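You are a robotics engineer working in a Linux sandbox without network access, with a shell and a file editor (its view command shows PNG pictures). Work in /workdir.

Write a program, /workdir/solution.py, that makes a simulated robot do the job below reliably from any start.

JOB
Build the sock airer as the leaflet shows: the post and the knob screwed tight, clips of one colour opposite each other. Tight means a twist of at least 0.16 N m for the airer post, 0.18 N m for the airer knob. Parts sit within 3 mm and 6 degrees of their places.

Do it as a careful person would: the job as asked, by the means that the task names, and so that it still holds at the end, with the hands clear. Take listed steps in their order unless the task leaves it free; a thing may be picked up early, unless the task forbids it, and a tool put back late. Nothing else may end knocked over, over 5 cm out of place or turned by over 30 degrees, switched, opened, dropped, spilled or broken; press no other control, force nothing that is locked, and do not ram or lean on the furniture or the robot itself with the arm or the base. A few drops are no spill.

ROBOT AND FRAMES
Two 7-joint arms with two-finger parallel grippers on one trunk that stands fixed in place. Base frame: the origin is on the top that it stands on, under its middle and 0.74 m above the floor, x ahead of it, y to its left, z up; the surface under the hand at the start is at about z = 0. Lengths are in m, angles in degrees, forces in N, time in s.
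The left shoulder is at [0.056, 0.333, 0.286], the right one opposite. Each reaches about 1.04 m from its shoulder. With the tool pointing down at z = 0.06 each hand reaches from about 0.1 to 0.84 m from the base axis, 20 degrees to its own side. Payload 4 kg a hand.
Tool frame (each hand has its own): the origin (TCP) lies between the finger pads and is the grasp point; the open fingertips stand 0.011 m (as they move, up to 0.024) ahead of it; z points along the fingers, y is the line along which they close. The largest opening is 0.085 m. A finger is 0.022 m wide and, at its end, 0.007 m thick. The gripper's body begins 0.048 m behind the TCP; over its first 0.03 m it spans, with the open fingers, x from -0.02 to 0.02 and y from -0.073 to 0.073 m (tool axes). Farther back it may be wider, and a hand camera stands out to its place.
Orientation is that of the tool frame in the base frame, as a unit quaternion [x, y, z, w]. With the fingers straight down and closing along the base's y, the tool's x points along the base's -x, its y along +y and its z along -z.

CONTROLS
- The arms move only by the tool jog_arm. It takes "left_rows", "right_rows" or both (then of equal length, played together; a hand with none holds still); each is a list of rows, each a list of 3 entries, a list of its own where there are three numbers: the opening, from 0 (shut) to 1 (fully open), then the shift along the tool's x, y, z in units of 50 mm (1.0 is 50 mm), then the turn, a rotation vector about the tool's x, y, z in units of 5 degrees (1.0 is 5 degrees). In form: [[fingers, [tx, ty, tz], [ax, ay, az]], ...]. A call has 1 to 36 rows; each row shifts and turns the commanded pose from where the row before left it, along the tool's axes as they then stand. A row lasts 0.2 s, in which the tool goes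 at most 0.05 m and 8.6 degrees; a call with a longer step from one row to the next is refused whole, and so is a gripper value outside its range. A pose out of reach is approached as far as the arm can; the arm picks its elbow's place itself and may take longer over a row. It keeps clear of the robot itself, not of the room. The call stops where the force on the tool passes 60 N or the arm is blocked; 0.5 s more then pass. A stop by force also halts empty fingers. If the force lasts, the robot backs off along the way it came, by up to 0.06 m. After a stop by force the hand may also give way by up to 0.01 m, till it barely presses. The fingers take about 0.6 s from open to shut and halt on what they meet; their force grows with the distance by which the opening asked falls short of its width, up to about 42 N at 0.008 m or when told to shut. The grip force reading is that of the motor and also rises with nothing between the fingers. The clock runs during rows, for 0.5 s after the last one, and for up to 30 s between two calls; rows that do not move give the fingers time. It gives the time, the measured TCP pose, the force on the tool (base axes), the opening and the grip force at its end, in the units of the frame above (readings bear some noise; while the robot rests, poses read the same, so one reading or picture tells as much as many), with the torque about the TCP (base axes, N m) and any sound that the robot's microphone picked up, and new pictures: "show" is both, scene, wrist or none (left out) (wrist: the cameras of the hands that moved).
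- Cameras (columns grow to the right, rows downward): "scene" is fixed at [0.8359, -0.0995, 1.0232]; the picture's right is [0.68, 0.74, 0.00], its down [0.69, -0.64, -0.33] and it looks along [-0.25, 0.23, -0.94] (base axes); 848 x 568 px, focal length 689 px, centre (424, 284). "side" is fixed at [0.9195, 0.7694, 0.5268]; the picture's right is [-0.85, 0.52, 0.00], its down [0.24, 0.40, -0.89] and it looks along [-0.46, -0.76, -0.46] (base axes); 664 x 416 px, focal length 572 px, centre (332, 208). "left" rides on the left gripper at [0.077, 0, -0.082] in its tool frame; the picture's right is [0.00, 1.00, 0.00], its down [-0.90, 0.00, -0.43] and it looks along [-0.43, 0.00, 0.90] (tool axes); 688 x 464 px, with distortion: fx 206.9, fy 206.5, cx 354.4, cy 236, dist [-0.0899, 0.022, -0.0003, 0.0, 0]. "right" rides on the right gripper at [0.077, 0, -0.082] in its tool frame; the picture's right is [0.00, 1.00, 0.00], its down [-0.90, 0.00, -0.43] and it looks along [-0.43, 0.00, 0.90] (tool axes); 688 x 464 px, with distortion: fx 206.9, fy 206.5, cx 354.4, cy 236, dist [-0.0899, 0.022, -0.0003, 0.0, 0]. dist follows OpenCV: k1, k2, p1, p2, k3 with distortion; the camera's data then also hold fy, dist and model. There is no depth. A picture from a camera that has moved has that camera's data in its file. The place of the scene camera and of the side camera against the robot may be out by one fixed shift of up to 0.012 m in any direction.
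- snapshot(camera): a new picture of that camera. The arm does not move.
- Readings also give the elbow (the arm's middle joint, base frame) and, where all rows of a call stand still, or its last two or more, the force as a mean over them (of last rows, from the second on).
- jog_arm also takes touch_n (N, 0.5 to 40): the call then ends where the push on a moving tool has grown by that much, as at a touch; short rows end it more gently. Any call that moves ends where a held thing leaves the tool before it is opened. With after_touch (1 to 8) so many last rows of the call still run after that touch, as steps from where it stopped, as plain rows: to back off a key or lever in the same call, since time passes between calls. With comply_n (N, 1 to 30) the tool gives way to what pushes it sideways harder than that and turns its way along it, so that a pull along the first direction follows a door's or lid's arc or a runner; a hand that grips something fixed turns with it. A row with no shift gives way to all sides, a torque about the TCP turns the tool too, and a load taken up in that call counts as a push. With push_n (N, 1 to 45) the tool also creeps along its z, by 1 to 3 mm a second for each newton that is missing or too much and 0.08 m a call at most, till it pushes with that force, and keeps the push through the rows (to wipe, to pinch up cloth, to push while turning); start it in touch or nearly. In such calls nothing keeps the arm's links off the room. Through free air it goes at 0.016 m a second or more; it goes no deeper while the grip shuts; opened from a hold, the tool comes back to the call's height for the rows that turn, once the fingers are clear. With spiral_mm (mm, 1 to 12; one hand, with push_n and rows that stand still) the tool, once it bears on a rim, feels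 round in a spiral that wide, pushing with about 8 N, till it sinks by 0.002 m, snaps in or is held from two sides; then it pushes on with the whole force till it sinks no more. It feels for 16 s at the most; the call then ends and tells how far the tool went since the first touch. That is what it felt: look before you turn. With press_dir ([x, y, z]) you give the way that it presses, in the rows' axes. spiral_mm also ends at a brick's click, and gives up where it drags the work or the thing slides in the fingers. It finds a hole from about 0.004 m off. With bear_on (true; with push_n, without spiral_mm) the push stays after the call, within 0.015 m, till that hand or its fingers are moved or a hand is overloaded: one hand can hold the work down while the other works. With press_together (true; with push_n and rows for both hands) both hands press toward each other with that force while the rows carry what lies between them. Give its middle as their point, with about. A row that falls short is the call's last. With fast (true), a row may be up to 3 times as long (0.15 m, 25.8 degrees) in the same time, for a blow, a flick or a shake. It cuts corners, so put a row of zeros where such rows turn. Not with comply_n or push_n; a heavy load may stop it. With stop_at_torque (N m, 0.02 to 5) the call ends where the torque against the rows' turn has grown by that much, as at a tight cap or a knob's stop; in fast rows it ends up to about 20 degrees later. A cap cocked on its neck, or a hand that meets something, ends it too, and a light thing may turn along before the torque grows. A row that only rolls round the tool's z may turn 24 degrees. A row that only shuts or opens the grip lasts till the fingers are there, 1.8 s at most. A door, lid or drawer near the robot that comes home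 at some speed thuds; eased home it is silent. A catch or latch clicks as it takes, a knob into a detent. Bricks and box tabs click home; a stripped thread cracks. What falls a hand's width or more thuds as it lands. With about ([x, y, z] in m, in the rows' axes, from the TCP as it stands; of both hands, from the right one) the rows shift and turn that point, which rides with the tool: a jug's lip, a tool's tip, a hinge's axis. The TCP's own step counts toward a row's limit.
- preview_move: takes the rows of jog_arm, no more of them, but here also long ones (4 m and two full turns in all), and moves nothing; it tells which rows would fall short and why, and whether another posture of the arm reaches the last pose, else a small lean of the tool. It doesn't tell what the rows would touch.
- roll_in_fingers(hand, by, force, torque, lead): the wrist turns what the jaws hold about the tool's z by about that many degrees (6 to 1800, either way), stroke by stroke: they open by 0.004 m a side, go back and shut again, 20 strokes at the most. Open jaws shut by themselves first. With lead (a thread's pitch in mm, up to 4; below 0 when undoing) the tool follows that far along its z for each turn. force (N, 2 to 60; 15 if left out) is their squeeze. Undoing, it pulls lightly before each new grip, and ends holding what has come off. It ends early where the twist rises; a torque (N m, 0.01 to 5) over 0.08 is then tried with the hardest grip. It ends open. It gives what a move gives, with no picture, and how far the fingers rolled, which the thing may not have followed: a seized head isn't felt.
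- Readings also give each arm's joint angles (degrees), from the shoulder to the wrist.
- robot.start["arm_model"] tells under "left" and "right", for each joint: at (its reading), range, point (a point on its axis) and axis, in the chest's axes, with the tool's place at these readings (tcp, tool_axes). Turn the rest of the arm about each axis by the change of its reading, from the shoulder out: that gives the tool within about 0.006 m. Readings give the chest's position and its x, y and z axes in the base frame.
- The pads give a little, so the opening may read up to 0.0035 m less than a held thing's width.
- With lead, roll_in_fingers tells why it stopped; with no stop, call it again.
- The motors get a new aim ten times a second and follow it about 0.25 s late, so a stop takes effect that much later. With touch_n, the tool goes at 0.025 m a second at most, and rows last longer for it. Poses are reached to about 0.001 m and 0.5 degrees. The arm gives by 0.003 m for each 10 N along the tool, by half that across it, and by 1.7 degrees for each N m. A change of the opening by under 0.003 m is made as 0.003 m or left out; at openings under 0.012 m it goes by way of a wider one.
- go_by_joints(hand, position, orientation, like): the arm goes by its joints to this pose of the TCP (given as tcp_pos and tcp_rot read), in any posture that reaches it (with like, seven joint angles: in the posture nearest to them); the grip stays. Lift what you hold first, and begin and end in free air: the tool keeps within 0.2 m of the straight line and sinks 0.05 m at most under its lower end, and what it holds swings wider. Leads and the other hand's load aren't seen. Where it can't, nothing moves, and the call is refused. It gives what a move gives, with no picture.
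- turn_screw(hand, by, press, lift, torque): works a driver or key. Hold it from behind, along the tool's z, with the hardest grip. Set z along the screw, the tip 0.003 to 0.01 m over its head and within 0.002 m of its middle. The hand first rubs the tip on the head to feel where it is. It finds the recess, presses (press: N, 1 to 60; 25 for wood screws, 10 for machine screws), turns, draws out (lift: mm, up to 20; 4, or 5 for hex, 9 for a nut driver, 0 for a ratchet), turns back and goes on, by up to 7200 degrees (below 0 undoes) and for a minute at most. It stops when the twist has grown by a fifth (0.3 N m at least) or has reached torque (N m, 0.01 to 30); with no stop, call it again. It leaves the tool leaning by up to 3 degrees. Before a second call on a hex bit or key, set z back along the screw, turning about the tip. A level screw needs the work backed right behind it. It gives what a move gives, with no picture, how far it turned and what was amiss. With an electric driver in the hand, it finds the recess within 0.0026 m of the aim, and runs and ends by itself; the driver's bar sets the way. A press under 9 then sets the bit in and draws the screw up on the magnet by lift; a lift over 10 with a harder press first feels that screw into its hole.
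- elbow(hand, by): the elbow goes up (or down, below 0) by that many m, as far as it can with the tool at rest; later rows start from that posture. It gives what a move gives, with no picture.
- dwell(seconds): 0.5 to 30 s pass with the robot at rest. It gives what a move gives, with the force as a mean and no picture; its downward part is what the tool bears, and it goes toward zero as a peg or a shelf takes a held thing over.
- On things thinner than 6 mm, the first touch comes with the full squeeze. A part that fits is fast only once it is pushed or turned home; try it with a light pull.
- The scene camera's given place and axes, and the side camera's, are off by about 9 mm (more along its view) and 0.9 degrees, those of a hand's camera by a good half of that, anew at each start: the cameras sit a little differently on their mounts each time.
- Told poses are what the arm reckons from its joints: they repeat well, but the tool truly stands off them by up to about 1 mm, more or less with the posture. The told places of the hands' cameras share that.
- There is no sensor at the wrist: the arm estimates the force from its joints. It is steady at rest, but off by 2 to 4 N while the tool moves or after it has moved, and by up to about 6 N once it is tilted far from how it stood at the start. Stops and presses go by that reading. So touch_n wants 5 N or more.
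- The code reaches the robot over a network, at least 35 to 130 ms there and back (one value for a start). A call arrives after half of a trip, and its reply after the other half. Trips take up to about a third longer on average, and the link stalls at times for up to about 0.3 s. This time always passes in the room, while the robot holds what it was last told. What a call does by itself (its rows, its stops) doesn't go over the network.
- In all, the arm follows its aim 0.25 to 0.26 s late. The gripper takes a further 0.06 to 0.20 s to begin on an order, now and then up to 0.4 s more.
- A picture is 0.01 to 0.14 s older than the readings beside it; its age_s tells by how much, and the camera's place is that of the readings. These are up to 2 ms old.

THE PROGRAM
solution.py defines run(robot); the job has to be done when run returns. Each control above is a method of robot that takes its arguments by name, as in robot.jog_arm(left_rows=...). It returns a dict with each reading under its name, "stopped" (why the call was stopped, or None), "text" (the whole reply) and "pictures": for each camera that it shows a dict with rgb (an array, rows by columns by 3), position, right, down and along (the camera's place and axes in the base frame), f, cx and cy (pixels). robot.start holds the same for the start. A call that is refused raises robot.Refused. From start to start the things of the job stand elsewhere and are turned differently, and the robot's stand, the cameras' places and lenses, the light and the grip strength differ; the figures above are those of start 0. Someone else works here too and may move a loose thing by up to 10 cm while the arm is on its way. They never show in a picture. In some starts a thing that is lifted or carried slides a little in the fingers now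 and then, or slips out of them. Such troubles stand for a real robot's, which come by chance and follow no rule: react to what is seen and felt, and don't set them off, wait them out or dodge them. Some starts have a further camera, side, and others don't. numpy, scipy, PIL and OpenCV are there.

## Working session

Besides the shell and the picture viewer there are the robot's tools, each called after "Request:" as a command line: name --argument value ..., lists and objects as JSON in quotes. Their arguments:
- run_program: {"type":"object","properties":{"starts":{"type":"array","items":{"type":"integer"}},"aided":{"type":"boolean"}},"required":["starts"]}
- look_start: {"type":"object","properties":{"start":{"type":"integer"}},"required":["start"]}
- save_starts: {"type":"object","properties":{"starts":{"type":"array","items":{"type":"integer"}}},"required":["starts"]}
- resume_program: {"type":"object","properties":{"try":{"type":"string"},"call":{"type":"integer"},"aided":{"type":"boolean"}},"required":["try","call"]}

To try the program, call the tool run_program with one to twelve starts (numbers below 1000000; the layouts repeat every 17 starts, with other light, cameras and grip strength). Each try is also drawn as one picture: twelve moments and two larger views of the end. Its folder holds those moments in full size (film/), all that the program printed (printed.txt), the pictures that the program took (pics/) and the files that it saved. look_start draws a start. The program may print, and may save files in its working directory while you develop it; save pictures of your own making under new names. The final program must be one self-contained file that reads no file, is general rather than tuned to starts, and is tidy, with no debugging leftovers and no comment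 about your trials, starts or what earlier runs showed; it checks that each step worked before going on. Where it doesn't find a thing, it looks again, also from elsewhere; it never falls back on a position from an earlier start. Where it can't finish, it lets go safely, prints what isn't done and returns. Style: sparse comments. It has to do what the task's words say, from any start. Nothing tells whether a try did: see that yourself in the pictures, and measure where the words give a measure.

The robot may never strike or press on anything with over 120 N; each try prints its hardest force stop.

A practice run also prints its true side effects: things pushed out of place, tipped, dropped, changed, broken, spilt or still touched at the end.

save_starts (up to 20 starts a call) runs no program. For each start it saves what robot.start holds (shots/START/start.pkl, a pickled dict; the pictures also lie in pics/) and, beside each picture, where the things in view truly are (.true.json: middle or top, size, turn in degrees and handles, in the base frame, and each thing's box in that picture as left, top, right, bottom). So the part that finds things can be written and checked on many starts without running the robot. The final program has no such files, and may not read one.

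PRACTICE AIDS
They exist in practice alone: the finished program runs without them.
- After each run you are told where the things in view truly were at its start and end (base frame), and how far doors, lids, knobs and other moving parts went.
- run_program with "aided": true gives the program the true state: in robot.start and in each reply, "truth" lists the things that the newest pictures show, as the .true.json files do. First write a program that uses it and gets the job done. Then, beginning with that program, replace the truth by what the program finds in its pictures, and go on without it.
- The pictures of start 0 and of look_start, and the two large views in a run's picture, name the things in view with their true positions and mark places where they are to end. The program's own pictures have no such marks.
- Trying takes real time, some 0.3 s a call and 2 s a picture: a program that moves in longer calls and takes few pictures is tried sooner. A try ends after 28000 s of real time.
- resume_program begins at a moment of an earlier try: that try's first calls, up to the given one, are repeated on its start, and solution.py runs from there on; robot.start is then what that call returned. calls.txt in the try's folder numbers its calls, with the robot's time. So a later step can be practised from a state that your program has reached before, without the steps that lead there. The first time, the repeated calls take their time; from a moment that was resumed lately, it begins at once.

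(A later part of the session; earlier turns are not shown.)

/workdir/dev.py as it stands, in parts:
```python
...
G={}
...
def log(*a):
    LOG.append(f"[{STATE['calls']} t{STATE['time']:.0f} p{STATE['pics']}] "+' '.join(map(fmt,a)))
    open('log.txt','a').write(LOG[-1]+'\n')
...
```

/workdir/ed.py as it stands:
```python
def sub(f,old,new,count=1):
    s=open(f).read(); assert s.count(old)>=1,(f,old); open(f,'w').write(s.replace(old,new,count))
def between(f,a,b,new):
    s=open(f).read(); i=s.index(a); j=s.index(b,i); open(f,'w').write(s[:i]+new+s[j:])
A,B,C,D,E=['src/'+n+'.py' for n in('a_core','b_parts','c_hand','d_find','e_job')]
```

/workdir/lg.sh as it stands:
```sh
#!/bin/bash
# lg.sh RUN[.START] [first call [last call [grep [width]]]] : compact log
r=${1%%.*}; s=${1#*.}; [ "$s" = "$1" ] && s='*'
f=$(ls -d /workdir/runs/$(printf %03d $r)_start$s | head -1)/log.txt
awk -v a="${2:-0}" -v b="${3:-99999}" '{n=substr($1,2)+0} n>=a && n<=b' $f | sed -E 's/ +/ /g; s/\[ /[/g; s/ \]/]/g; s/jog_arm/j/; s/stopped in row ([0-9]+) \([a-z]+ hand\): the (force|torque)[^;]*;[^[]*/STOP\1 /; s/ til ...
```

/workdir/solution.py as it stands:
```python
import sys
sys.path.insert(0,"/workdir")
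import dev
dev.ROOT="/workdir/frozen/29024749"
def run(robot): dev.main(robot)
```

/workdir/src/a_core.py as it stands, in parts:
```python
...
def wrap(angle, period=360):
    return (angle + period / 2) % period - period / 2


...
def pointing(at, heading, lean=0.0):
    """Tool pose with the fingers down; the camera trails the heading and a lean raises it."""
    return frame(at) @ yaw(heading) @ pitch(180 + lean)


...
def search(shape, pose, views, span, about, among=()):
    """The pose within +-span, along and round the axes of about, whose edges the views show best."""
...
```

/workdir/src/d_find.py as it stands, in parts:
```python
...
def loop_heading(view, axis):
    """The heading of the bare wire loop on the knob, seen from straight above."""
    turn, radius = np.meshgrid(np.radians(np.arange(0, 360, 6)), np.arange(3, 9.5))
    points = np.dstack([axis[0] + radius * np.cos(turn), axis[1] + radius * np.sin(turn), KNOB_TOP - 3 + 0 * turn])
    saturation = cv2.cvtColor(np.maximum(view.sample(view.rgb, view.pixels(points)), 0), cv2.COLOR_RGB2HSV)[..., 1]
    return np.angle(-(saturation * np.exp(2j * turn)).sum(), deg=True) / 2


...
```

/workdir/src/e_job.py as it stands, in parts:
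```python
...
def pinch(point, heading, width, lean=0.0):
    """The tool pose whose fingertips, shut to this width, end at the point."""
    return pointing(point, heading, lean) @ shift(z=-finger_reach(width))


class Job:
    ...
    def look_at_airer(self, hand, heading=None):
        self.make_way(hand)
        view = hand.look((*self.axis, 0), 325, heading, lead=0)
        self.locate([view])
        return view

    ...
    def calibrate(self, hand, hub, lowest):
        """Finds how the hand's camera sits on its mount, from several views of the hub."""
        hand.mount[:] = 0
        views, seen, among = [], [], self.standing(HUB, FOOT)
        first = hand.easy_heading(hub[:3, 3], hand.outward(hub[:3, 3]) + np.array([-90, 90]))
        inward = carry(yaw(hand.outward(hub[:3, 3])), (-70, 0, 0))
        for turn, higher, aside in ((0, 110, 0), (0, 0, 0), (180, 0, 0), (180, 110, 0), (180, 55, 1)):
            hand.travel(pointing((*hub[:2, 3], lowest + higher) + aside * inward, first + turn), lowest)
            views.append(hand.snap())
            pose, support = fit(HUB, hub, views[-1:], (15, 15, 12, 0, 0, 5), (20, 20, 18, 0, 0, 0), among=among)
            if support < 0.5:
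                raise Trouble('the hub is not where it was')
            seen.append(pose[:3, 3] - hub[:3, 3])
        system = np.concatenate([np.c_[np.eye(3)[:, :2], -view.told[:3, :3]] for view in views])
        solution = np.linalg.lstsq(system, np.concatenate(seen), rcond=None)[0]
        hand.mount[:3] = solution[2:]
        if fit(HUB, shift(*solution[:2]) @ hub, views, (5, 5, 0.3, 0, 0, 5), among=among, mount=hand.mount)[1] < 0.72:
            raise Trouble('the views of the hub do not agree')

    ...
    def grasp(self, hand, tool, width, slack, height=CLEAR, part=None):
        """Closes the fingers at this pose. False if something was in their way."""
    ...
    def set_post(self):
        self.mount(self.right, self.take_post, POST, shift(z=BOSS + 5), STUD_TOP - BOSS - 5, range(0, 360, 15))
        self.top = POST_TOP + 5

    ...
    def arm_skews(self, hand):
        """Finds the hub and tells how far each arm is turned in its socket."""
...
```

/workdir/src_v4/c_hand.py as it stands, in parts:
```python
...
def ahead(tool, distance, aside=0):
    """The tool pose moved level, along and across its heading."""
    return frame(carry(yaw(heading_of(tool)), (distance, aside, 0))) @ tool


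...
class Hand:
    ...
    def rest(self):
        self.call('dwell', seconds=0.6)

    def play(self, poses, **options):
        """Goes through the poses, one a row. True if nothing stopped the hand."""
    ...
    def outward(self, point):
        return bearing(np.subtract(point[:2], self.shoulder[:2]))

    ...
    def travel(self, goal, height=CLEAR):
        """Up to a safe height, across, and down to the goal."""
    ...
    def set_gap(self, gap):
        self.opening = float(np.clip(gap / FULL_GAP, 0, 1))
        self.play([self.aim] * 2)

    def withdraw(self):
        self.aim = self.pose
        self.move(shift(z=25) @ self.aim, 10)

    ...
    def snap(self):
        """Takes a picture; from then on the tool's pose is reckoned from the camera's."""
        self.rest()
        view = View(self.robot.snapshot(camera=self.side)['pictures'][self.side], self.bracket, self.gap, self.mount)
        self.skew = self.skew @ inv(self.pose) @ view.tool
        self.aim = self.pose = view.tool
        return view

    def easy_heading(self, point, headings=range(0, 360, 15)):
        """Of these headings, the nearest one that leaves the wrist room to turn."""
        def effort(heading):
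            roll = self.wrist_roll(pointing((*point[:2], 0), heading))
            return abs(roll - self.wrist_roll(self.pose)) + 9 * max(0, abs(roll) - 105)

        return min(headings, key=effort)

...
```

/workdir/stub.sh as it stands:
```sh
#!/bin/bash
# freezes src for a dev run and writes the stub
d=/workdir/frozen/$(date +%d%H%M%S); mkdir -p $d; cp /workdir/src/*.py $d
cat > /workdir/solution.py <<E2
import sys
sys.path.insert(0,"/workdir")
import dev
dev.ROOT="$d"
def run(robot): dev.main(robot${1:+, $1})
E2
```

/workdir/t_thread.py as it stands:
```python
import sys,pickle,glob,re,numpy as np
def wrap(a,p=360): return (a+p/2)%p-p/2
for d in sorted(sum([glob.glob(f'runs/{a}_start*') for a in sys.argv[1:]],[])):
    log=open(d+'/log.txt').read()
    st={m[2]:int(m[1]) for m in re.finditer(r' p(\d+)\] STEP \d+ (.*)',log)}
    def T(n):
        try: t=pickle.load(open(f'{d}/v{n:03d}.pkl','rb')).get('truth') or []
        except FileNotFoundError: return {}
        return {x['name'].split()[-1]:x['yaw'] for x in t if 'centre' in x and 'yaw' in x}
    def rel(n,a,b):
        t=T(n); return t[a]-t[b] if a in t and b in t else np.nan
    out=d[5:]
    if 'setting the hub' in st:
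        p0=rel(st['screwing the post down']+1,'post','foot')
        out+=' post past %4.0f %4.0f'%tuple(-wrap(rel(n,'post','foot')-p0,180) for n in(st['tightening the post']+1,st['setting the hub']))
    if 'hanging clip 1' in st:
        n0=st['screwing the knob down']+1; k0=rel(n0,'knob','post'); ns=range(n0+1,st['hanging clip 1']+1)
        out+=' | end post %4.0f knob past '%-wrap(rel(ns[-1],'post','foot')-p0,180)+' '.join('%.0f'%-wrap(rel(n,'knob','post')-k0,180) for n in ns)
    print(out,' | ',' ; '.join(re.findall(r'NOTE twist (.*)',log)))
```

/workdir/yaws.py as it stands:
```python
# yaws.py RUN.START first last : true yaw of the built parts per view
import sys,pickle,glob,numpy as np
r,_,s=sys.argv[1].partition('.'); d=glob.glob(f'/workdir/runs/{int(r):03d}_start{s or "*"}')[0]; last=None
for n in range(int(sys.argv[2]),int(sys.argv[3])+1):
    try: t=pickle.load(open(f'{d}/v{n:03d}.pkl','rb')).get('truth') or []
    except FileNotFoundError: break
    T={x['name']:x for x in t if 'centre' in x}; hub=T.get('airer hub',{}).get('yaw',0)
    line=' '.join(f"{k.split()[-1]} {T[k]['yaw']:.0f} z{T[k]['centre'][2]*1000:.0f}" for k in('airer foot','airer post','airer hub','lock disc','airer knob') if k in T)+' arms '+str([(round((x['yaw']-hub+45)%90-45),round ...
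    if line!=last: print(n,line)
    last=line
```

View /workdir/view/a.png

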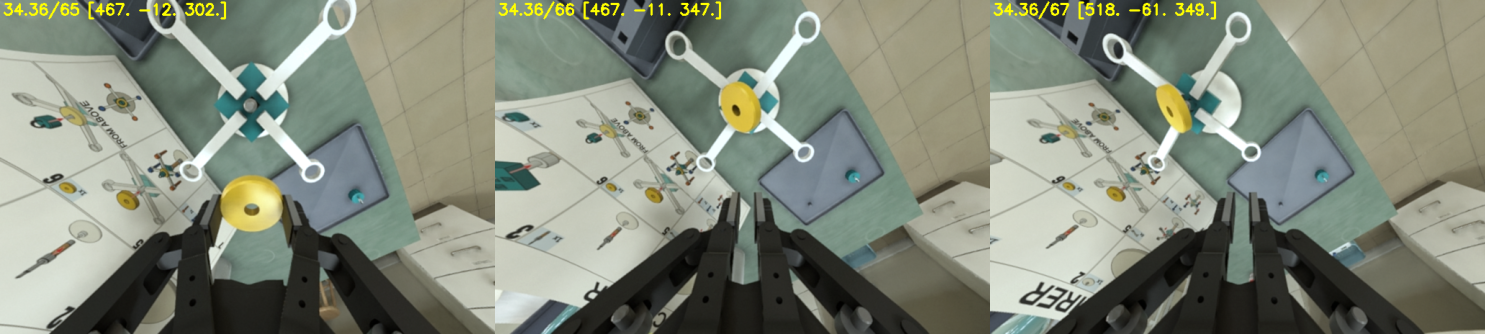

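```bash
cd /workdir && python3 - <<'E'
from ed import *
between(E,"        first = hand.easy_heading(hub[:3, 3]","            views.append(hand.snap())",'''        facing = hand.outward(hub[:3, 3]) + 180
        quarter = hand.easy_heading(hub[:3, 3], (facing - 90, facing + 90)) - facing
        for turn, higher, aside in ((1, 110, 0), (1, 0, 0), (0, 30, 100), (0, 30, -100), (-1, 0, 0), (-1, 110, 0)):
            hand.travel(ahead(pointing((*hub[:2, 3], lowest + higher), facing + turn * quarter), 0, aside), lowest)
''')
sub(E,"STUD_TOP - BOSS - 5, range(0, 360, 15))","STUD_TOP - BOSS - 5, range(0, 360, 15), slack=1.8)")
E
cat >> dev.py <<'E'
def truth(): 
    return {x['name'].split()[-1]:x for x in (STATE['last'].get('truth') or []) if 'centre' in x}
def yaws(tag):
    T=truth(); arms=[round(G['wrap'](x['yaw']-T['hub']['yaw'],90)) for x in STATE['last']['truth'] if x['name']=='airer arm' and 'centre' in x] if 'hub' in T else ''
    log('EXP',tag,*[f"{k} {T[k]['yaw']:.0f}" for k in('foot','post','hub','disc','knob') if k in T],arms)
def knob_experiment(job,w):
    g=type('g',(),G); hand,heading=job.right,job.right.outward(job.axis)+240
    wire=g.loop_heading(job.look_at_airer(hand,heading),job.axis); yaws('before')
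    job.grasp(hand,g.pinch((*job.axis,g.DISC_TOP+23.5),heading+g.wrap(wire-heading,180),4),4.5,16)
    for k in range(9):
        hand.play([hand.aim@g.yaw(a) for a in(1.5,3,4.5,5)]); hand.rest(); loaded=hand.torque[2]; aim=hand.aim
        hand.set_gap(20); free=hand.torque[2]; hand.snap(); yaws(f'step {k} twist {loaded-free:.2f}'); hand.aim=aim; hand.set_gap(0)
    hand.set_gap(20); press=dict(push_n=20,bear_on=True)
    for k in range(4):
        hand.play([hand.aim]*6,**press); hand.opening=0; hand.play([hand.aim]*4,**press); base=hand.torque[2]
        hand.play([hand.aim@g.yaw(a) for a in np.arange(1,9)*1.5],stop_at_torque=0.9,**press); loaded=hand.torque[2]; st=bool(hand.stopped)
        hand.set_gap(20); free=hand.torque[2]; hand.snap(); yaws(f'press {k} twist {loaded-free:.2f} {loaded-base:.2f} {st}')
    hand.withdraw(); job.arm_skews(hand); yaws('end')
E
./stub.sh "0, 12, after=dev.knob_experiment"; cat solution.py
```

```text
import sys
sys.path.insert(0,"/workdir")
import dev
dev.ROOT="/workdir/frozen/29034754"
def run(robot): dev.main(robot, 0, 12, after=dev.knob_experiment)
```

Request:
run_program --starts '[22,26,28,34,35,31,24]' --aided true

```text
start 22: the program ran to its end; ended at 911 s after 505 calls; force stops 0; side effects: none; picture: runs/035_start22/film.png
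truly, at the start (base frame, m): airer foot middle [0.516, 0.008, 0.021], turned 156.0 degrees; airer hub middle [0.478, -0.19, 0.014], turned -162.0 degrees; airer arm middle [0.608, 0.284, 0.07], turned 90.0 degrees; orange sock clip middle [0.608, 0.385, 0.047], turned 90.0 degrees; airer arm middle [0.552, 0.284, 0.07], turned 90.0 degrees; blue sock clip middle [0.496, 0.385, 0.047], turned 90.0 degrees; airer arm middle [0.496, 0.284, 0.07], turned 90.0 degrees; orange sock clip middle [0.552, 0.385, 0.047], turned 90.0 degrees; airer arm middle [0.44, 0.284, 0.07], turned 90.0 degrees; blue sock clip middle [0.44, 0.385, 0.047], turned 90.0 degrees; lock disc middle [0.601, -0.202, 0.009], turned 103.0 degrees; airer post middle [0.491, -0.322, 0.019], turned 18.0 degrees; airer knob middle [0.602, -0.272, 0.023], turned 94.0 degrees; airer arm tray middle [0.524, 0.325, 0.037], turned 90.0 degrees; airer post tray middle [0.538, -0.227, 0.009], turned 94.0 degrees; sock airer leaflet middle [0.201, 0.05, 0.133], turned 92.0 degrees
truly, at the end (base frame, m): airer foot middle [0.517, 0.007, 0.021], turned 140.0 degrees; airer hub middle [0.517, 0.007, 0.128], turned 179.0 degrees; airer arm middle [0.514, -0.057, 0.134], turned -94.0 degrees; orange sock clip middle [0.608, 0.385, 0.047], turned 90.0 degrees; airer arm middle [0.581, 0.006, 0.134], turned -1.0 degrees; blue sock clip middle [0.496, 0.385, 0.047], turned 90.0 degrees; airer arm middle [0.453, 0.01, 0.134], turned 178.0 degrees; orange sock clip middle [0.552, 0.385, 0.047], turned 90.0 degrees; airer arm middle [0.517, 0.072, 0.134], turned 91.0 degrees; blue sock clip middle [0.44, 0.385, 0.047], turned 90.0 degrees; lock disc middle [0.516, 0.008, 0.153], turned 120.0 degrees; airer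 post middle [0.517, 0.007, 0.1], turned -74.0 degrees; airer knob middle [0.517, 0.007, 0.177], turned 51.0 degrees; sock airer leaflet middle [0.201, 0.05, 0.133], turned 92.0 degrees; airer arm tray middle [0.524, 0.325, 0.037], turned 90.0 degrees; airer post tray middle [0.538, -0.227, 0.009], turned 94.0 degrees

[505 t911 p94] EXP end foot 140 post -74

start 26: the program ran to its end; ended at 906 s after 502 calls; force stops 0; side effects: none; picture: runs/035_start26/film.png
truly, at the start (base frame, m): airer foot middle [0.497, -0.007, 0.021], turned -103.0 degrees; airer hub middle [0.491, -0.275, 0.014], turned -162.0 degrees; airer arm middle [0.614, 0.187, 0.07], turned 87.0 degrees; orange sock clip middle [0.619, 0.288, 0.047], turned 87.0 degrees; airer arm middle [0.558, 0.19, 0.07], turned 87.0 degrees; blue sock clip middle [0.507, 0.294, 0.047], turned 87.0 degrees; airer arm middle [0.502, 0.193, 0.07], turned 87.0 degrees; orange sock clip middle [0.563, 0.291, 0.047], turned 87.0 degrees; airer arm middle [0.446, 0.196, 0.07], turned 87.0 degrees; blue sock clip middle [0.452, 0.297, 0.047], turned 87.0 degrees; lock disc middle [0.599, -0.288, 0.009], turned -104.0 degrees; airer post middle [0.501, -0.341, 0.019], turned -18.0 degrees; airer knob middle [0.584, -0.375, 0.023], turned 90.0 degrees; airer arm tray middle [0.532, 0.233, 0.037], turned 87.0 degrees; sock airer leaflet middle [0.266, -0.136, 0.133], turned 90.0 degrees; airer post tray middle [0.524, -0.325, 0.009], turned 90.0 degrees
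truly, at the end (base frame, m): airer foot middle [0.497, -0.008, 0.021], turned -106.0 degrees; airer hub middle [0.497, -0.008, 0.128], turned -173.0 degrees; airer arm middle [0.504, -0.072, 0.134], turned -84.0 degrees; orange sock clip middle [0.619, 0.288, 0.047], turned 87.0 degrees; airer arm middle [0.433, -0.014, 0.134], turned -174.0 degrees; blue sock clip middle [0.507, 0.294, 0.047], turned 87.0 degrees; airer arm middle [0.49, 0.057, 0.134], turned 96.0 degrees; orange sock clip middle [0.563, 0.291, 0.047], turned 87.0 degrees; airer arm middle [0.561, -0.001, 0.134], turned 6.0 degrees; blue sock clip middle [0.451, 0.297, 0.047], turned 87.0 degrees; lock disc middle [0.497, -0.008, 0.153], turned -124.0 degrees; airer post middle [0.497, -0.008, 0.1], turned -73.0 degrees; airer knob middle [0.497, -0.007, 0.177], turned 76.0 degrees; sock airer leaflet middle [0.266, -0.136, 0.133], turned 90.0 degrees; blue pyjama top middle [0.496, 0.729, 0.035], its own corners (two of the hem, then the upper outer ends) [[0.472, 0.789, 0.001], [0.519, 0.738, 0.001], [0.485, 0.623, 0.001], [0.457, 0.704, 0.001]], the middle of its top edge [0.475, 0.713, 0.077], 17% lying open; airer post tray middle [0.524, -0.325, 0.009], turned 90.0 degrees

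[502 t906 p93] EXP end foot -106 post -7

start 28: the program ran to its end; ended at 967 s after 534 calls; force stops 0; side effects: none; picture: runs/035_start28/film.png
truly, at the start (base frame, m): airer foot middle [0.507, -0.031, 0.021], turned -9.0 degrees; airer hub middle [0.493, -0.303, 0.014], turned -3.0 degrees; airer arm middle [0.608, 0.184, 0.07], turned 90.0 degrees; orange sock clip middle [0.608, 0.285, 0.047], turned 90.0 degrees; airer arm middle [0.552, 0.184, 0.07], turned 90.0 degrees; blue sock clip middle [0.496, 0.285, 0.047], turned 90.0 degrees; airer arm middle [0.496, 0.184, 0.07], turned 90.0 degrees; orange sock clip middle [0.552, 0.285, 0.047], turned 90.0 degrees; airer arm middle [0.44, 0.184, 0.07], turned 90.0 degrees; blue sock clip middle [0.44, 0.285, 0.047], turned 90.0 degrees; lock disc middle [0.592, -0.281, 0.009], turned 93.0 degrees; airer post middle [0.447, -0.367, 0.019], turned 64.0 degrees; airer knob middle [0.598, -0.38, 0.023], turned 93.0 degrees; sock airer leaflet middle [0.217, -0.048, 0.133], turned 86.0 degrees; airer arm tray middle [0.524, 0.225, 0.037], turned 90.0 degrees; airer post tray middle [0.535, -0.334, 0.009], turned 93.0 degrees
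truly, at the end (base frame, m): airer foot middle [0.507, -0.027, 0.021], turned -18.0 degrees; airer hub middle [0.508, -0.026, 0.128], turned -2.0 degrees; airer arm middle [0.444, -0.021, 0.134], turned 175.0 degrees; orange sock clip middle [0.608, 0.285, 0.047], turned 90.0 degrees; airer arm middle [0.505, -0.091, 0.134], turned -93.0 degrees; blue sock clip middle [0.496, 0.285, 0.047], turned 90.0 degrees; airer arm middle [0.513, 0.038, 0.134], turned 86.0 degrees; orange sock clip middle [0.552, 0.285, 0.047], turned 90.0 degrees; airer arm middle [0.572, -0.03, 0.134], turned -4.0 degrees; blue sock clip middle [0.44, 0.285, 0.047], turned 90.0 degrees; lock disc middle [0.507, -0.027, 0.153], turned 65.0 degrees; airer post middle [0.507, -0.027, 0.1], turned -66.0 degrees; airer knob middle [0.507, -0.027, 0.177], turned 72.0 degrees; sock airer leaflet middle [0.217, -0.048, 0.133], turned 86.0 degrees; blue pyjama top middle [0.496, 0.729, 0.035], its own corners (two of the hem, then the upper outer ends) [[0.472, 0.789, 0.001], [0.519, 0.738, 0.001], [0.485, 0.623, 0.001], [0.457, 0.704, 0.001]], the middle of its top edge [0.474, 0.713, 0.077], 17% lying open; airer post tray middle [0.535, -0.334, 0.009], turned 93.0 degrees
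[75 t123 p17] NOTE TROUBLE the part does not go in
[534 t967 p101] EXP end foot -18 post -6

start 34: the program ran to its end; ended at 938 s after 527 calls; force stops 0; side effects: none; picture: runs/035_start34/film.png
truly, at the start (base frame, m): airer foot middle [0.487, 0.071, 0.021], turned 154.0 degrees; airer hub middle [0.474, -0.193, 0.014], turned -112.0 degrees; airer arm middle [0.599, 0.263, 0.07], turned 86.0 degrees; orange sock clip middle [0.607, 0.364, 0.047], turned 86.0 degrees; airer arm middle [0.543, 0.267, 0.07], turned 86.0 degrees; blue sock clip middle [0.495, 0.372, 0.047], turned 86.0 degrees; airer arm middle [0.488, 0.271, 0.07], turned 86.0 degrees; orange sock clip middle [0.551, 0.368, 0.047], turned 86.0 degrees; airer arm middle [0.432, 0.275, 0.07], turned 86.0 degrees; blue sock clip middle [0.439, 0.376, 0.047], turned 86.0 degrees; lock disc middle [0.584, -0.175, 0.009], turned 90.0 degrees; airer post middle [0.521, -0.313, 0.019], turned 11.0 degrees; airer knob middle [0.584, -0.275, 0.023], turned 90.0 degrees; sock airer leaflet middle [0.223, -0.043, 0.133], turned 94.0 degrees; airer arm tray middle [0.518, 0.31, 0.037], turned 86.0 degrees; airer post tray middle [0.524, -0.225, 0.009], turned 90.0 degrees
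truly, at the end (base frame, m): airer foot middle [0.485, 0.071, 0.021], turned 144.0 degrees; airer hub middle [0.485, 0.071, 0.128], turned -85.0 degrees; airer arm middle [0.49, 0.007, 0.134], turned -86.0 degrees; orange sock clip middle [0.607, 0.364, 0.047], turned 86.0 degrees; airer arm middle [0.42, 0.066, 0.134], turned -175.0 degrees; blue sock clip middle [0.495, 0.372, 0.047], turned 86.0 degrees; airer arm middle [0.481, 0.136, 0.134], turned 94.0 degrees; orange sock clip middle [0.551, 0.368, 0.047], turned 86.0 degrees; airer arm middle [0.55, 0.076, 0.134], turned 5.0 degrees; blue sock clip middle [0.439, 0.376, 0.047], turned 86.0 degrees; lock disc middle [0.485, 0.071, 0.153], turned 85.0 degrees; airer post middle [0.485, 0.071, 0.1], turned -81.0 degrees; airer knob middle [0.485, 0.071, 0.177], turned 68.0 degrees; sock airer leaflet middle [0.223, -0.043, 0.133], turned 94.0 degrees; airer arm tray middle [0.518, 0.31, 0.037], turned 86.0 degrees; airer post tray middle [0.524, -0.225, 0.009], turned 90.0 degrees
[51 t66 p12] NOTE TROUBLE the part has left the right hand
[527 t938 p99] EXP end foot 144 post -81

start 35: the program ran to its end; ended at 941 s after 508 calls; force stops 0; side effects: none; picture: runs/035_start35/film.png
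truly, at the start (base frame, m): airer foot middle [0.462, -0.037, 0.021], turned -161.0 degrees; airer hub middle [0.467, -0.299, 0.014], turned 88.0 degrees; airer arm middle [0.605, 0.177, 0.07], turned 89.0 degrees; orange sock clip middle [0.607, 0.278, 0.047], turned 89.0 degrees; airer arm middle [0.549, 0.178, 0.07], turned 89.0 degrees; blue sock clip middle [0.495, 0.28, 0.047], turned 89.0 degrees; airer arm middle [0.493, 0.179, 0.07], turned 89.0 degrees; orange sock clip middle [0.551, 0.279, 0.047], turned 89.0 degrees; airer arm middle [0.437, 0.18, 0.07], turned 89.0 degrees; blue sock clip middle [0.439, 0.281, 0.047], turned 89.0 degrees; lock disc middle [0.555, -0.305, 0.009], turned 65.0 degrees; airer post middle [0.476, -0.433, 0.019], turned -20.0 degrees; airer knob middle [0.593, -0.373, 0.019], turned -122.0 degrees; airer arm tray middle [0.522, 0.219, 0.037], turned 89.0 degrees; sock airer leaflet middle [0.214, 0.023, 0.133], turned 95.0 degrees; airer post tray middle [0.525, -0.351, 0.009], turned 88.0 degrees
truly, at the end (base frame, m): airer foot middle [0.464, -0.036, 0.021], turned -169.0 degrees; airer hub middle [0.464, -0.036, 0.128], turned 83.0 degrees; airer arm middle [0.4, -0.027, 0.134], turned 172.0 degrees; orange sock clip middle [0.607, 0.278, 0.047], turned 89.0 degrees; airer arm middle [0.456, -0.1, 0.134], turned -98.0 degrees; blue sock clip middle [0.495, 0.28, 0.047], turned 89.0 degrees; airer arm middle [0.473, 0.028, 0.134], turned 83.0 degrees; orange sock clip middle [0.551, 0.279, 0.047], turned 89.0 degrees; airer arm middle [0.528, -0.044, 0.134], turned -7.0 degrees; blue sock clip middle [0.439, 0.281, 0.047], turned 89.0 degrees; lock disc middle [0.464, -0.036, 0.153], turned 118.0 degrees;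 airer post middle [0.464, -0.036, 0.1], turned -90.0 degrees; airer knob middle [0.464, -0.036, 0.177], turned -129.0 degrees; sock airer leaflet middle [0.214, 0.023, 0.133], turned 95.0 degrees; blue pyjama top middle [0.496, 0.729, 0.035], its own corners (two of the hem, then the upper outer ends) [[0.472, 0.789, 0.001], [0.519, 0.738, 0.001], [0.485, 0.623, 0.001], [0.457, 0.704, 0.001]], the middle of its top edge [0.474, 0.713, 0.077], 17% lying open; airer arm tray middle [0.522, 0.219, 0.037], turned 89.0 degrees

[508 t941 p97] EXP end foot -169 post -9

start 31: the program ran to its end; ended at 947 s after 516 calls; force stops 0; side effects: none; picture: runs/035_start31/film.png
truly, at the start (base frame, m): airer foot middle [0.474, -0.12, 0.021], turned 176.0 degrees; airer hub middle [0.464, -0.325, 0.014], turned 90.0 degrees; airer arm middle [0.62, 0.141, 0.07], turned 96.0 degrees; orange sock clip middle [0.609, 0.242, 0.047], turned 96.0 degrees; airer arm middle [0.565, 0.135, 0.07], turned 96.0 degrees; blue sock clip middle [0.498, 0.229, 0.047], turned 96.0 degrees; airer arm middle [0.509, 0.129, 0.07], turned 96.0 degrees; orange sock clip middle [0.553, 0.236, 0.047], turned 96.0 degrees; airer arm middle [0.453, 0.123, 0.07], turned 96.0 degrees; blue sock clip middle [0.442, 0.223, 0.047], turned 96.0 degrees; lock disc middle [0.559, -0.325, 0.009], turned -30.0 degrees; airer post middle [0.481, -0.43, 0.019], turned 11.0 degrees; airer knob middle [0.583, -0.439, 0.019], turned 82.0 degrees; airer arm tray middle [0.532, 0.173, 0.037], turned 96.0 degrees; sock airer leaflet middle [0.232, -0.061, 0.133], turned 100.0 degrees; airer post tray middle [0.524, -0.375, 0.009], turned 90.0 degrees
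truly, at the end (base frame, m): airer foot middle [0.474, -0.12, 0.021], turned 158.0 degrees; airer hub middle [0.474, -0.12, 0.128], turned 73.0 degrees; airer arm middle [0.413, -0.101, 0.134], turned 162.0 degrees; orange sock clip middle [0.609, 0.242, 0.047], turned 96.0 degrees; airer arm middle [0.454, -0.181, 0.134], turned -109.0 degrees; blue sock clip middle [0.498, 0.23, 0.047], turned 96.0 degrees; airer arm middle [0.492, -0.058, 0.134], turned 74.0 degrees; orange sock clip middle [0.553, 0.236, 0.047], turned 96.0 degrees; airer arm middle [0.536, -0.139, 0.134], turned -17.0 degrees; blue sock clip middle [0.442, 0.223, 0.047], turned 96.0 degrees; lock disc middle [0.474, -0.119, 0.153], turned -13.0 degrees; airer post middle [0.474, -0.12, 0.1], turned -88.0 degrees; airer knob middle [0.474, -0.12, 0.177], turned -120.0 degrees; sock airer leaflet middle [0.232, -0.061, 0.133], turned 100.0 degrees; blue pyjama top middle [0.496, 0.679, 0.035], its own corners (two of the hem, then the upper outer ends) [[0.472, 0.739, 0.001], [0.519, 0.688, 0.001], [0.485, 0.573, 0.001], [0.457, 0.654, 0.001]], the middle of its top edge [0.474, 0.663, 0.077], 17% lying open; airer post tray middle [0.524, -0.375, 0.009], turned 90.0 degrees

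[516 t946 p97] EXP end foot 158 post -88

start 24: the program ran to its end; ended at 879 s after 498 calls; force stops 0; side effects: none; picture: runs/035_start24/film.png
truly, at the start (base frame, m): airer foot middle [0.488, 0.015, 0.021], turned 64.0 degrees; airer hub middle [0.481, -0.253, 0.014], turned 66.0 degrees; airer arm middle [0.593, 0.223, 0.07], turned 80.0 degrees; orange sock clip middle [0.61, 0.323, 0.047], turned 80.0 degrees; airer arm middle [0.538, 0.232, 0.07], turned 80.0 degrees; blue sock clip middle [0.5, 0.342, 0.047], turned 80.0 degrees; airer arm middle [0.483, 0.242, 0.07], turned 80.0 degrees; orange sock clip middle [0.555, 0.332, 0.047], turned 80.0 degrees; airer arm middle [0.428, 0.251, 0.07], turned 80.0 degrees; blue sock clip middle [0.445, 0.351, 0.047], turned 80.0 degrees; lock disc middle [0.597, -0.243, 0.009], turned 96.0 degrees; airer post middle [0.449, -0.325, 0.076], turned 90.0 degrees; airer knob middle [0.577, -0.301, 0.019], turned 101.0 degrees; airer arm tray middle [0.518, 0.278, 0.037], turned 80.0 degrees; sock airer leaflet middle [0.205, -0.011, 0.133], turned 78.0 degrees; airer post tray middle [0.524, -0.275, 0.009], turned 90.0 degrees
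truly, at the end (base frame, m): airer foot middle [0.487, 0.015, 0.021], turned 60.0 degrees; airer hub middle [0.487, 0.015, 0.128], turned 100.0 degrees; airer arm middle [0.498, -0.049, 0.134], turned -81.0 degrees; orange sock clip middle [0.61, 0.323, 0.047], turned 80.0 degrees; airer arm middle [0.423, 0.004, 0.134], turned -171.0 degrees; blue sock clip middle [0.5, 0.342, 0.047], turned 80.0 degrees; airer arm middle [0.477, 0.079, 0.134], turned 99.0 degrees; orange sock clip middle [0.555, 0.332, 0.047], turned 80.0 degrees; airer arm middle [0.551, 0.026, 0.134], turned 9.0 degrees; blue sock clip middle [0.445, 0.351, 0.047], turned 80.0 degrees; lock disc middle [0.488, 0.014, 0.153], turned 70.0 degrees; airer post middle [0.487, 0.015, 0.1], turned 130.0 degrees; airer knob middle [0.487, 0.014, 0.177], turned -133.0 degrees; sock airer leaflet middle [0.205, -0.011, 0.133], turned 78.0 degrees; airer arm tray middle [0.517, 0.278, 0.037], turned 80.0 degrees; airer post tray middle [0.524, -0.275, 0.009], turned 90.0 degrees

[498 t879 p95] EXP end foot 60 post 130
```

```bash
cd /workdir && for s in 22 26 28 34 35 31 24; do echo "== $s"; python3 - <<E
import re
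L=[l for l in open('runs/035_start$s/log.txt') if 'EXP' in l or 'heard' in l]
k0=None
import subprocess
for l in L:
    m=re.search(r'EXP (.*?) foot (-?\d+) post (-?\d+) hub (-?\d+) disc (-?\d+) knob (-?\d+) (.*)',l)
    if not m: print(l.strip()[-60:]); continue
    f,p,h,d,k=map(int,m.groups()[1:6]); v=[f,p-f,h-p,d-h,k-p]
    k0=k0 or v
    print('  ',m[1].replace('twist ','').replace('step ','s').replace('press ','p'),[-((a-b+180)%360-180) for a,b in zip(v,k0)],m[7] if 'p' in m[1][:1] or 'b' in m[1] or '8' in m[1][:7] else '',end=';')
print()
E
done; python3 t_thread.py 035 | cut -c1-60
```

```text
== 22
   before [0, 0, 0, 0, 0] [-3, 0, -1, 2];   s0 0.15 [0, 0, 0, 0, 3] ;   s1 0.17 [0, 0, 0, 0, 8] ;   s2 0.32 [0, 0, 0, 0, 12] ;   s3 0.30 [0, 0, 0, 0, 17] ;   s4 0.32 [0, 0, 0, 0, 22] ;   s5 0.38 [0, 0, 1, 0, 26] ;   s6 0.37 [2, 1, 0, 0, 28] ;   s7 0.58 [3, 1, 0, 0, 32] ;   s8 0.57 [7, 0, 1, 0, 34] [-3, 0, -1, 2];   p0 0.62 0.35 False [8, 0, 0, 1, 44] [-4, 0, -2, 2];   p1 0.61 0.49 False [8, 0, 0, 1, 52] [-4, 0, -2, 2];   p2 0.73 0.39 False [8, 0, 0, 2, 58] [-4, -1, -2, 1];   p3 0.77 0.52 False [8, 0, 1, 1, 61] [-3, 0, -1, 2];   end [8, 0, 1, 1, 61] ;
== 26
   before [0, 0, 0, 0, 0] [0, 0, 0, 0];   s0 0.13 [0, 0, 0, 0, 3] ;   s1 0.12 [0, 0, 0, 0, 8] ;   s2 0.24 [0, 0, 0, 0, 12] ;   s3 0.29 [0, 0, 0, 0, 17] ;   s4 0.46 [0, 0, 0, 0, 22] ;   s5 0.40 [0, 0, 0, 0, 26] ;   s6 0.54 [0, 0, 0, 0, 28] ;   s7 0.40 [0, 1, -1, 1, 30] ;   s8 0.53 [1, 1, -1, 1, 31] [0, 0, 0, 0];   p0 0.58 0.40 False [1, 1, -1, 1, 35] [-1, 0, 0, 0];   p1 0.90 0.50 False [1, 1, -1, 1, 45] [-1, -1, 0, 0];   p2 0.63 0.39 False [1, 1, -1, 1, 50] [-1, -1, -1, 0];   p3 0.61 0.36 False [1, 1, -1, 1, 52] [-1, -1, -1, -1];   end [1, 1, -1, 1, 52] ;
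== 28
   before [0, 0, 0, 0, 0] [-5, -1, -1, -1];   s0 0.24 [0, -1, 1, 1, 4] ;   s1 0.14 [1, 0, -1, 3, 7] ;   s2 0.11 [1, 0, -1, 4, 12] ;   s3 0.37 [2, 0, -1, 3, 16] ;   s4 0.38 [3, 0, -1, 3, 19] ;   s5 0.45 [4, -1, 0, 3, 24] ;   s6 0.38 [5, 0, -1, 4, 27] ;   s7 0.47 [6, 0, -1, 4, 30] ;   s8 0.41 [9, 0, -1, 4, 31] [-3, -1, -2, -1];   p0 0.67 0.35 False [9, 0, -1, 4, 41] [-3, -1, -2, -1];   p1 0.64 0.45 False [9, 0, -1, 4, 48] [-3, -1, -2, -1];   p2 0.50 0.31 False [9, 0, -1, 4, 48] [-3, -1, -2, -1];   p3 0.86 0.48 False [9, 0, -1, 4, 55] [-3, -1, -3, -2];   end [9, 0, -1, 4, 54] ;
== 34
   before [0, 0, 0, 0, 0] [0, 0, 0, 0];   s0 0.25 [0, 0, 0, 0, 4] ;   s1 0.17 [0, 0, 0, 1, 8] ;   s2 0.11 [0, 0, 0, 1, 13] ;   s3 0.36 [0, 0, 0, 1, 18] ;   s4 0.24 [0, 0, 0, 1, 23] ;   s5 0.30 [0, 0, 0, 1, 27] ;   s6 0.52 [1, -1, 1, 1, 32] ;   s7 0.55 [3, 0, 0, 1, 33] ;   s8 0.65 [8, -1, 1, 1, 34] [0, 0, 0, 0];   p0 0.51 0.66 False [8, 0, 0, 1, 43] [-1, 0, 0, 0];   p1 0.60 0.27 False [8, 0, 0, 1, 51] [-1, 0, -1, 0];   p2 0.44 0.31 False [8, 0, 0, 1, 51] [-1, 0, -1, 0];   p3 0.67 0.34 False [8, 0, 0, 1, 55] [-1, 0, -1, 0];   end [8, 0, 0, 1, 55] ;
== 35
   before [0, 0, 0, 0, 0] [0, 0, 0, 0];   s0 0.17 [0, 0, 0, 0, 3] ;   s1 0.21 [0, -1, 0, 0, 9] ;   s2 0.26 [0, 0, 0, 0, 12] ;   s3 0.40 [1, -1, 1, -1, 17] ;   s4 0.48 [1, -1, 1, 0, 22] ;   s5 0.29 [1, 0, 0, 0, 25] ;   s6 0.28 [7, 0, 0, 0, 25] ;   s7 0.41 [8, -1, 0, 1, 27] ;   s8 0.36 [8, -1, 1, 0, 30] [0, 0, 0, 0];   p0 0.60 0.28 False [8, -1, 1, 0, 40] [0, 0, 0, 0];   p1 0.17 0.22 False [8, 0, 0, 0, 39] [0, 0, 0, 0];   p2 0.81 0.29 False [8, 0, 0, 1, 44] [-1, -1, 0, 0];   p3 0.59 0.21 False [8, 0, 0, 1, 45] [-1, -1, 0, 0];   end [8, 0, 0, 1, 45] ;
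== 31
   before [0, 0, 0, 0, 0] [0, -1, 1, 0];   s0 -0.06 [0, -4, 0, 0, 8] ;   s1 0.23 [0, -4, 0, 0, 12] ;   s2 0.24 [0, 0, -1, 1, 13] ;   s3 0.36 [0, 0, -1, 1, 18] ;   s4 0.35 [0, 0, 0, 0, 22] ;   s5 0.40 [0, 0, 0, 0, 27] ;   s6 0.45 [1, 0, 0, 0, 31] ;   s7 0.37 [6, 0, -1, 1, 31] ;   s8 0.47 [9, 0, 0, 1, 33] [-1, -2, 1, -1];   p0 0.66 0.45 False [9, 0, 0, 1, 38] [-1, -2, 1, -1];   p1 0.74 0.56 False [10, -1, 0, 1, 49] [-1, -2, 1, -1];   p2 1.00 0.41 False [10, -1, 0, 2, 56] [-1, -2, 1, -1];   p3 0.65 0.52 True [14, 0, 0, 1, 56] [-1, -2, 1, 0];   end [14, 0, 0, 1, 56] ;
== 24
   before [0, 0, 0, 0, 0] [0, 0, 0, 0];   s0 0.20 [0, 0, 0, 0, 4] ;   s1 0.18 [0, 0, 0, 0, 9] ;   s2 0.26 [0, 0, 0, 0, 14] ;   s3 0.30 [0, 0, 0, 0, 18] ;   s4 0.33 [0, 0, 0, 0, 23] ;   s5 0.39 [0, 0, 0, 0, 27] ;   s6 0.39 [0, 0, 0, 0, 29] ;   s7 0.37 [2, 1, 0, 0, 29] ;   s8 0.62 [2, 1, 0, 0, 31] [0, 0, -1, 0];   p0 0.73 0.35 False [2, 1, 0, 0, 43] [-1, 0, -1, 0];   p1 0.46 0.53 False [2, 1, 0, 1, 42] [-1, 0, -1, 0];   p2 0.90 0.63 False [2, 1, 0, 1, 49] [-1, -1, -1, 0];   p3 0.74 0.36 False [2, 1, 0, 1, 51] [-1, -1, -1, -1];   end [2, 1, 0, 1, 51] ;
035_start22 post past  -15    1  |  44.90 0.30 -0.04 False
035_start24 post past  -16   -0  |  41.57 0.00 0.12 True
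035_start26 post past  -17   -1  |  44.68 0.49 0.08 False
035_start28 post past  -17   -1  |  21.71 -0.34 -0.13 True
035_start31 post past  -13   -0  |  44.86 0.08 -0.20 False
035_start34 post past  -17   -0  |  25.63 -0.10 -0.04 True
035_start35 post past  -15   -0  |  25.26 0.34 0.34 True
```

```bash
cd /workdir && for s in 22 26 28 34 35 31 24; do d=runs/035_start$s; a=$(grep "screwing the knob down" $d/log.txt | sed -E 's/.* p([0-9]+)\].*/\1/'); python3 yaws.py 35.$s $((a+1)) $((a+2)) | sed -E 's/ z[0-9]+//g' | tr '\n' '|'; echo; done; python3 yaws.py 34.34 99 106; ./lg.sh 34.34 465 520 '(roll|j r .*\{|NOTE|STEP|j r 2 )' 200; echo; ./lg.sh 35.34 40 60 '.' 200;
```

```text
79 foot 150 post -65 hub -170 disc 144 knob 117 arms [(0, 132), (0, 132), (0, 132), (0, 132)]|80 foot 148 post -66 hub -172 disc 130 knob 120 arms [(-3, 134), (0, 134), (-1, 134), (2, 134)]|
78 foot -105 post -71 hub -171 disc -113 knob 125 arms [(0, 132), (0, 132), (0, 132), (0, 132)]|79 foot -105 post -71 hub -172 disc -122 knob 130 arms [(0, 134), (0, 134), (0, 134), (0, 134)]|
86 foot -9 post -56 hub 7 disc 78 knob 129 arms [(0, 132), (0, 132), (0, 132), (0, 132)]|87 foot -9 post -57 hub 6 disc 77 knob 135 arms [(-5, 134), (-1, 134), (-1, 134), (-1, 134)]|
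84 foot 152 post -73 hub -77 disc 103 knob 128 arms [(0, 132), (0, 132), (0, 132), (0, 132)]|85 foot 152 post -73 hub -77 disc 94 knob 131 arms [(0, 134), (0, 134), (0, 134), (0, 134)]|
82 foot -161 post -82 hub 91 disc 137 knob -81 arms [(0, 132), (0, 132), (0, 132), (0, 132)]|83 foot -161 post -82 hub 91 disc 127 knob -76 arms [(0, 134), (0, 134), (0, 134), (0, 134)]|
82 foot 172 post -74 hub 89 disc 14 knob -55 arms [(0, 132), (0, 132), (0, 132), (0, 132)]|83 foot 172 post -74 hub 87 disc 2 knob -50 arms [(0, 134), (-1, 134), (1, 134), (0, 134)]|
80 foot 62 post 133 hub 103 disc 84 knob -81 arms [(0, 132), (0, 132), (0, 132), (0, 132)]|81 foot 62 post 133 hub 103 disc 74 knob -79 arms [(0, 134), (0, 134), (0, 134), (0, 134)]|
99 foot 154 z21 post -56 z100 hub -75 z128 disc 105 z154 knob 128 z181 arms [(0, 132), (0, 132), (0, 132), (0, 132)]
101 foot 154 z21 post -57 z100 hub -76 z128 disc 98 z153 knob 129 z177 arms [(0, 134), (-2, 134), (1, 134), (0, 134)]
103 foot 154 z21 post -56 z100 hub -74 z128 disc 99 z153 knob 131 z177 arms [(0, 134), (-2, 134), (0, 134), (-1, 134)]
105 foot 143 z21 post -73 z100 hub -92 z128 disc 82 z153 knob 112 z177 arms [(0, 134), (-1, 134), (1, 134), (0, 134)]
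[465 t738 p99] NOTE sits 0.32 0.16 0.88
[465 t738 p99] STEP 12 screwing the knob down
[467 t742 p99] j r 2 [430.8 18.7 243.7] F [-0.8, -0.6, -0.1] Tz -0.09 w 43.70 q [37 31 -11 77 6 73 -4] 
[470 t745 p100] j r 2 [430.8 18.8 243.9] F [-0.7, -0.6, -0.1] Tz -0.09 w 43.70 q [37 31 -11 77 6 73 -4] 
[472 t747 p100] j r 2 [487.3 72.5 215.6] F [-0.3, 0.3, -0.2] Tz -0.14 w 43.70 q [38 42 -10 61 7 77 -3] 
[473 t750 p100] j r 10 {'touch_n': 7} [486.9 71.8 187.3] F [-0.3, -1.2, -1.0] Tz -0.04 w 43.70 q [38 44 -10 64 7 72 -4] 
[474 t751 p100] j r 2 [486.9 71.8 187.5] F [-0.3, -1.2, -0.6] Tz -0.05 w 29.60 q [38 44 -10 64 7 72 -4] 
[475 t813 p100] roll_in_fingers r 0 {'by': 1440, 'force': 20, 'torque': 0.12, 'lead': 1.5} [487.2 72.2 185.8] F [-0.7, 0.5, -0.8] Tz -0.28 w 44.80 q [59 45 32 66 -22 74 -165] 
[476 t839 p100] roll_in_fingers r 0 {'by': 1440, 'force': 20, 'torque': 0.12, 'lead': 1.5} [486.4 71.9 185.4] F [-0.8, 0.7, -0.3] Tz -0.39 w 44.40 q [51 43 17 66 -12 72 -106] the twist at the wrist ro
[477 t840 p100] j r 2 [486.4 71.9 185.4] F [-0.9, 0.7, -0.3] Tz -0.39 w 44.40 q [51 43 17 66 -12 72 -106] 
[478 t842 p100] STEP 13 lining up the arms
[479 t842 p100] j r 2 [486.2 72. 234.4] F [-0.3, 0.1, -0.4] Tz -0.17 w 44.40 q [51 41 17 60 -11 80 -107] 
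[482 t845 p101] NOTE skews [-0.04 -0.31 0.54 -1.83] [485.92 71.91] 14.09
[483 t846 p101] j r 2 [448. 137.1 280.3] F [0.0, -0.1, -0.8] Tz -0.16 w 44.40 q [56 44 14 46 -10 91 -105] 
[499 t870 p103] NOTE skews [-0.15 -0.39 0.55 -1.82] [486.74 71.23] 15.82
[499 t870 p103] STEP 14 tightening the knob
[503 t881 p103] j r 2 [465.5 -1.5 242.9] F [-0.9, 0.7, -0.2] Tz 0.06 w 44.40 q [34 32 -9 75 5 73 31] 
[506 t884 p104] j r 2 [465.6 -1.5 243.] F [-0.5, 0.4, -0.4] Tz 0.06 w 20.40 q [34 32 -9 75 5 73 31] 
[508 t887 p104] j r 2 [486.5 73.1 234.] F [-0.8, 0.0, -0.8] Tz -0.12 w 20.40 q [34 43 -22 59 15 80 79] 
[509 t890 p104] j r 10 {'touch_n': 7} [487. 73.6 205.7] F [-0.8, 0.2, -0.5] Tz -0.26 w 20.40 q [33 44 -22 62 16 76 78] 
[510 t891 p104] j r 2 [486.2 73. 205.5] F [-2.9, -2.1, -1.0] Tz -0.23 w 4.10 q [33 44 -22 62 16 76 78] 
[511 t896 p104] j r 30 {'stop_at_torque': 0.55} [487. 73.2 205.6] F [-0.7, 0.8, -0.1] Tz 0.29 w 4.40 q [35 44 -17 62 12 76 59] STOP16 
[512 t898 p104] j r 2 [487. 73.2 205.5] F [-1.0, 0.4, -0.1] Tz -0.01 w 20.70 q [35 44 -17 62 12 76 59] 
[512 t898 p104] NOTE twist 21.80 0.29 -0.01 True
[514 t900 p104] j r 2 [486.9 73.8 265.7] F [-1.0, -0.3, 1.3] Tz -0.42 w 20.70 q [36 42 -17 54 11 85 60] 
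[516 t901 p105] STEP 15 finding the eyes
[517 t902 p105] j r 2 [487.1 73.4 280.6] F [-0.5, 1.0, -0.2] Tz -0.18 w 20.70 q [36 42 -17 52 11 88 60] 

[40 t50 p10] j r 5 [528.7 -255.2 106.] F [0.9, -0.2, 0.4] Tz -0.15 w 85.10 q [45 48 61 99 -47 62 -58] 
[42 t52 p11] fit POST [11] 0.71 [591.05 -299.46 16.73] tilt 88.51 hd -170.00 d [-1.25 0.79 0.68 1.24 1.13 -0.06]
[43 t54 p11] j r 2 [528.7 -255.2 106.3] F [0.9, -0.2, 0.5] Tz -0.16 w 28.90 q [45 48 61 99 -46 62 -58] 
[44 t54 p11] j r 2 [528.6 -255. 110.3] F [-0.6, 0.0, -1.0] Tz -0.15 w 28.90 q [45 47 61 99 -46 63 -59] 
[45 t58 p11] j r 13 [541.2 -309.4 109.1] F [-1.4, 0.4, 0.7] Tz -0.24 w 28.90 q [46 49 73 114 -70 57 -109] 
[46 t59 p11] j r 3 [541. -309.6 59.3] F [-1.3, 0.6, -1.1] Tz -0.06 w 28.90 q [43 54 68 116 -79 54 -102] 
[48 t60 p12] fit POST [12] 0.66 [592.15 -299.36 16.27] tilt 88.51 hd -170.00 d [0.43 0.1 -1.12 -0. 0. 0.]
[49 t63 p12] j r 10 {'touch_n': 7} [543. -309.2 32.6] F [-0.9, 0.4, 0.3] Tz -0.14 w 28.90 q [41 56 65 116 -84 52 -99] 
[50 t64 p12] j r 2 [543. -309.1 32.7] F [-0.7, 0.5, 0.3] Tz -0.14 w 21.80 q [41 56 65 116 -84 52 -99] 
[51 t66 p12] j r 5 [543. -308.8 57.] F [-1.8, 0.4, 0.7] Tz -0.19 w 0.00 q [42 54 67 115 -79 53 -103] stopped in row 5 (right hand): the held thing left the tool; the commanded pose is now the measured
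[51 t66 p12] NOTE TROUBLE the part has left the right hand
[54 t70 p12] j r 2 [542.9 -308.8 56.8] F [-1.8, 0.3, 0.6] Tz -0.19 w 11.80 q [42 54 67 115 -79 53 -103] 
[55 t71 p12] j r 4 [542.4 -308.8 81.7] F [-1.0, -1.5, -0.5] Tz -0.13 w 11.80 q [44 51 69 115 -74 54 -106] 
[56 t73 p12] j r 6 [542.1 -308.4 235.8] F [-1.8, -0.2, -0.4] Tz -0.22 w 11.80 q [52 39 85 103 -53 69 -124] 
[57 t76 p12] j r 16 [447. 139.4 262.] F [-0.9, -1.6, -0.3] Tz 0.00 w 11.80 q [70 50 55 49 -39 95 -91] 
[59 t78 p13] fit FOOT [13] 1.00 [486. 71.99 -0.21] hd 0.00 d [0.01 0.2 -0.21 0. 0. 0.]
[59 t78 p13] fit POST [13] 0.40 [485.9 71.98 32.54] tilt 0.38 hd -0.00 d [-0.11 -0.01 -0.46 -0.36 0.12 -0.]
[59 t78 p13] NOTE sits -0.46 0.38 0.40
[60 t79 p13] j r 3 [387.7 102.8 262.8] F [-1.6, 0.9, -0.4] Tz -0.23 w 11.80 q [81 42 60 69 -36 87 -87] 
```

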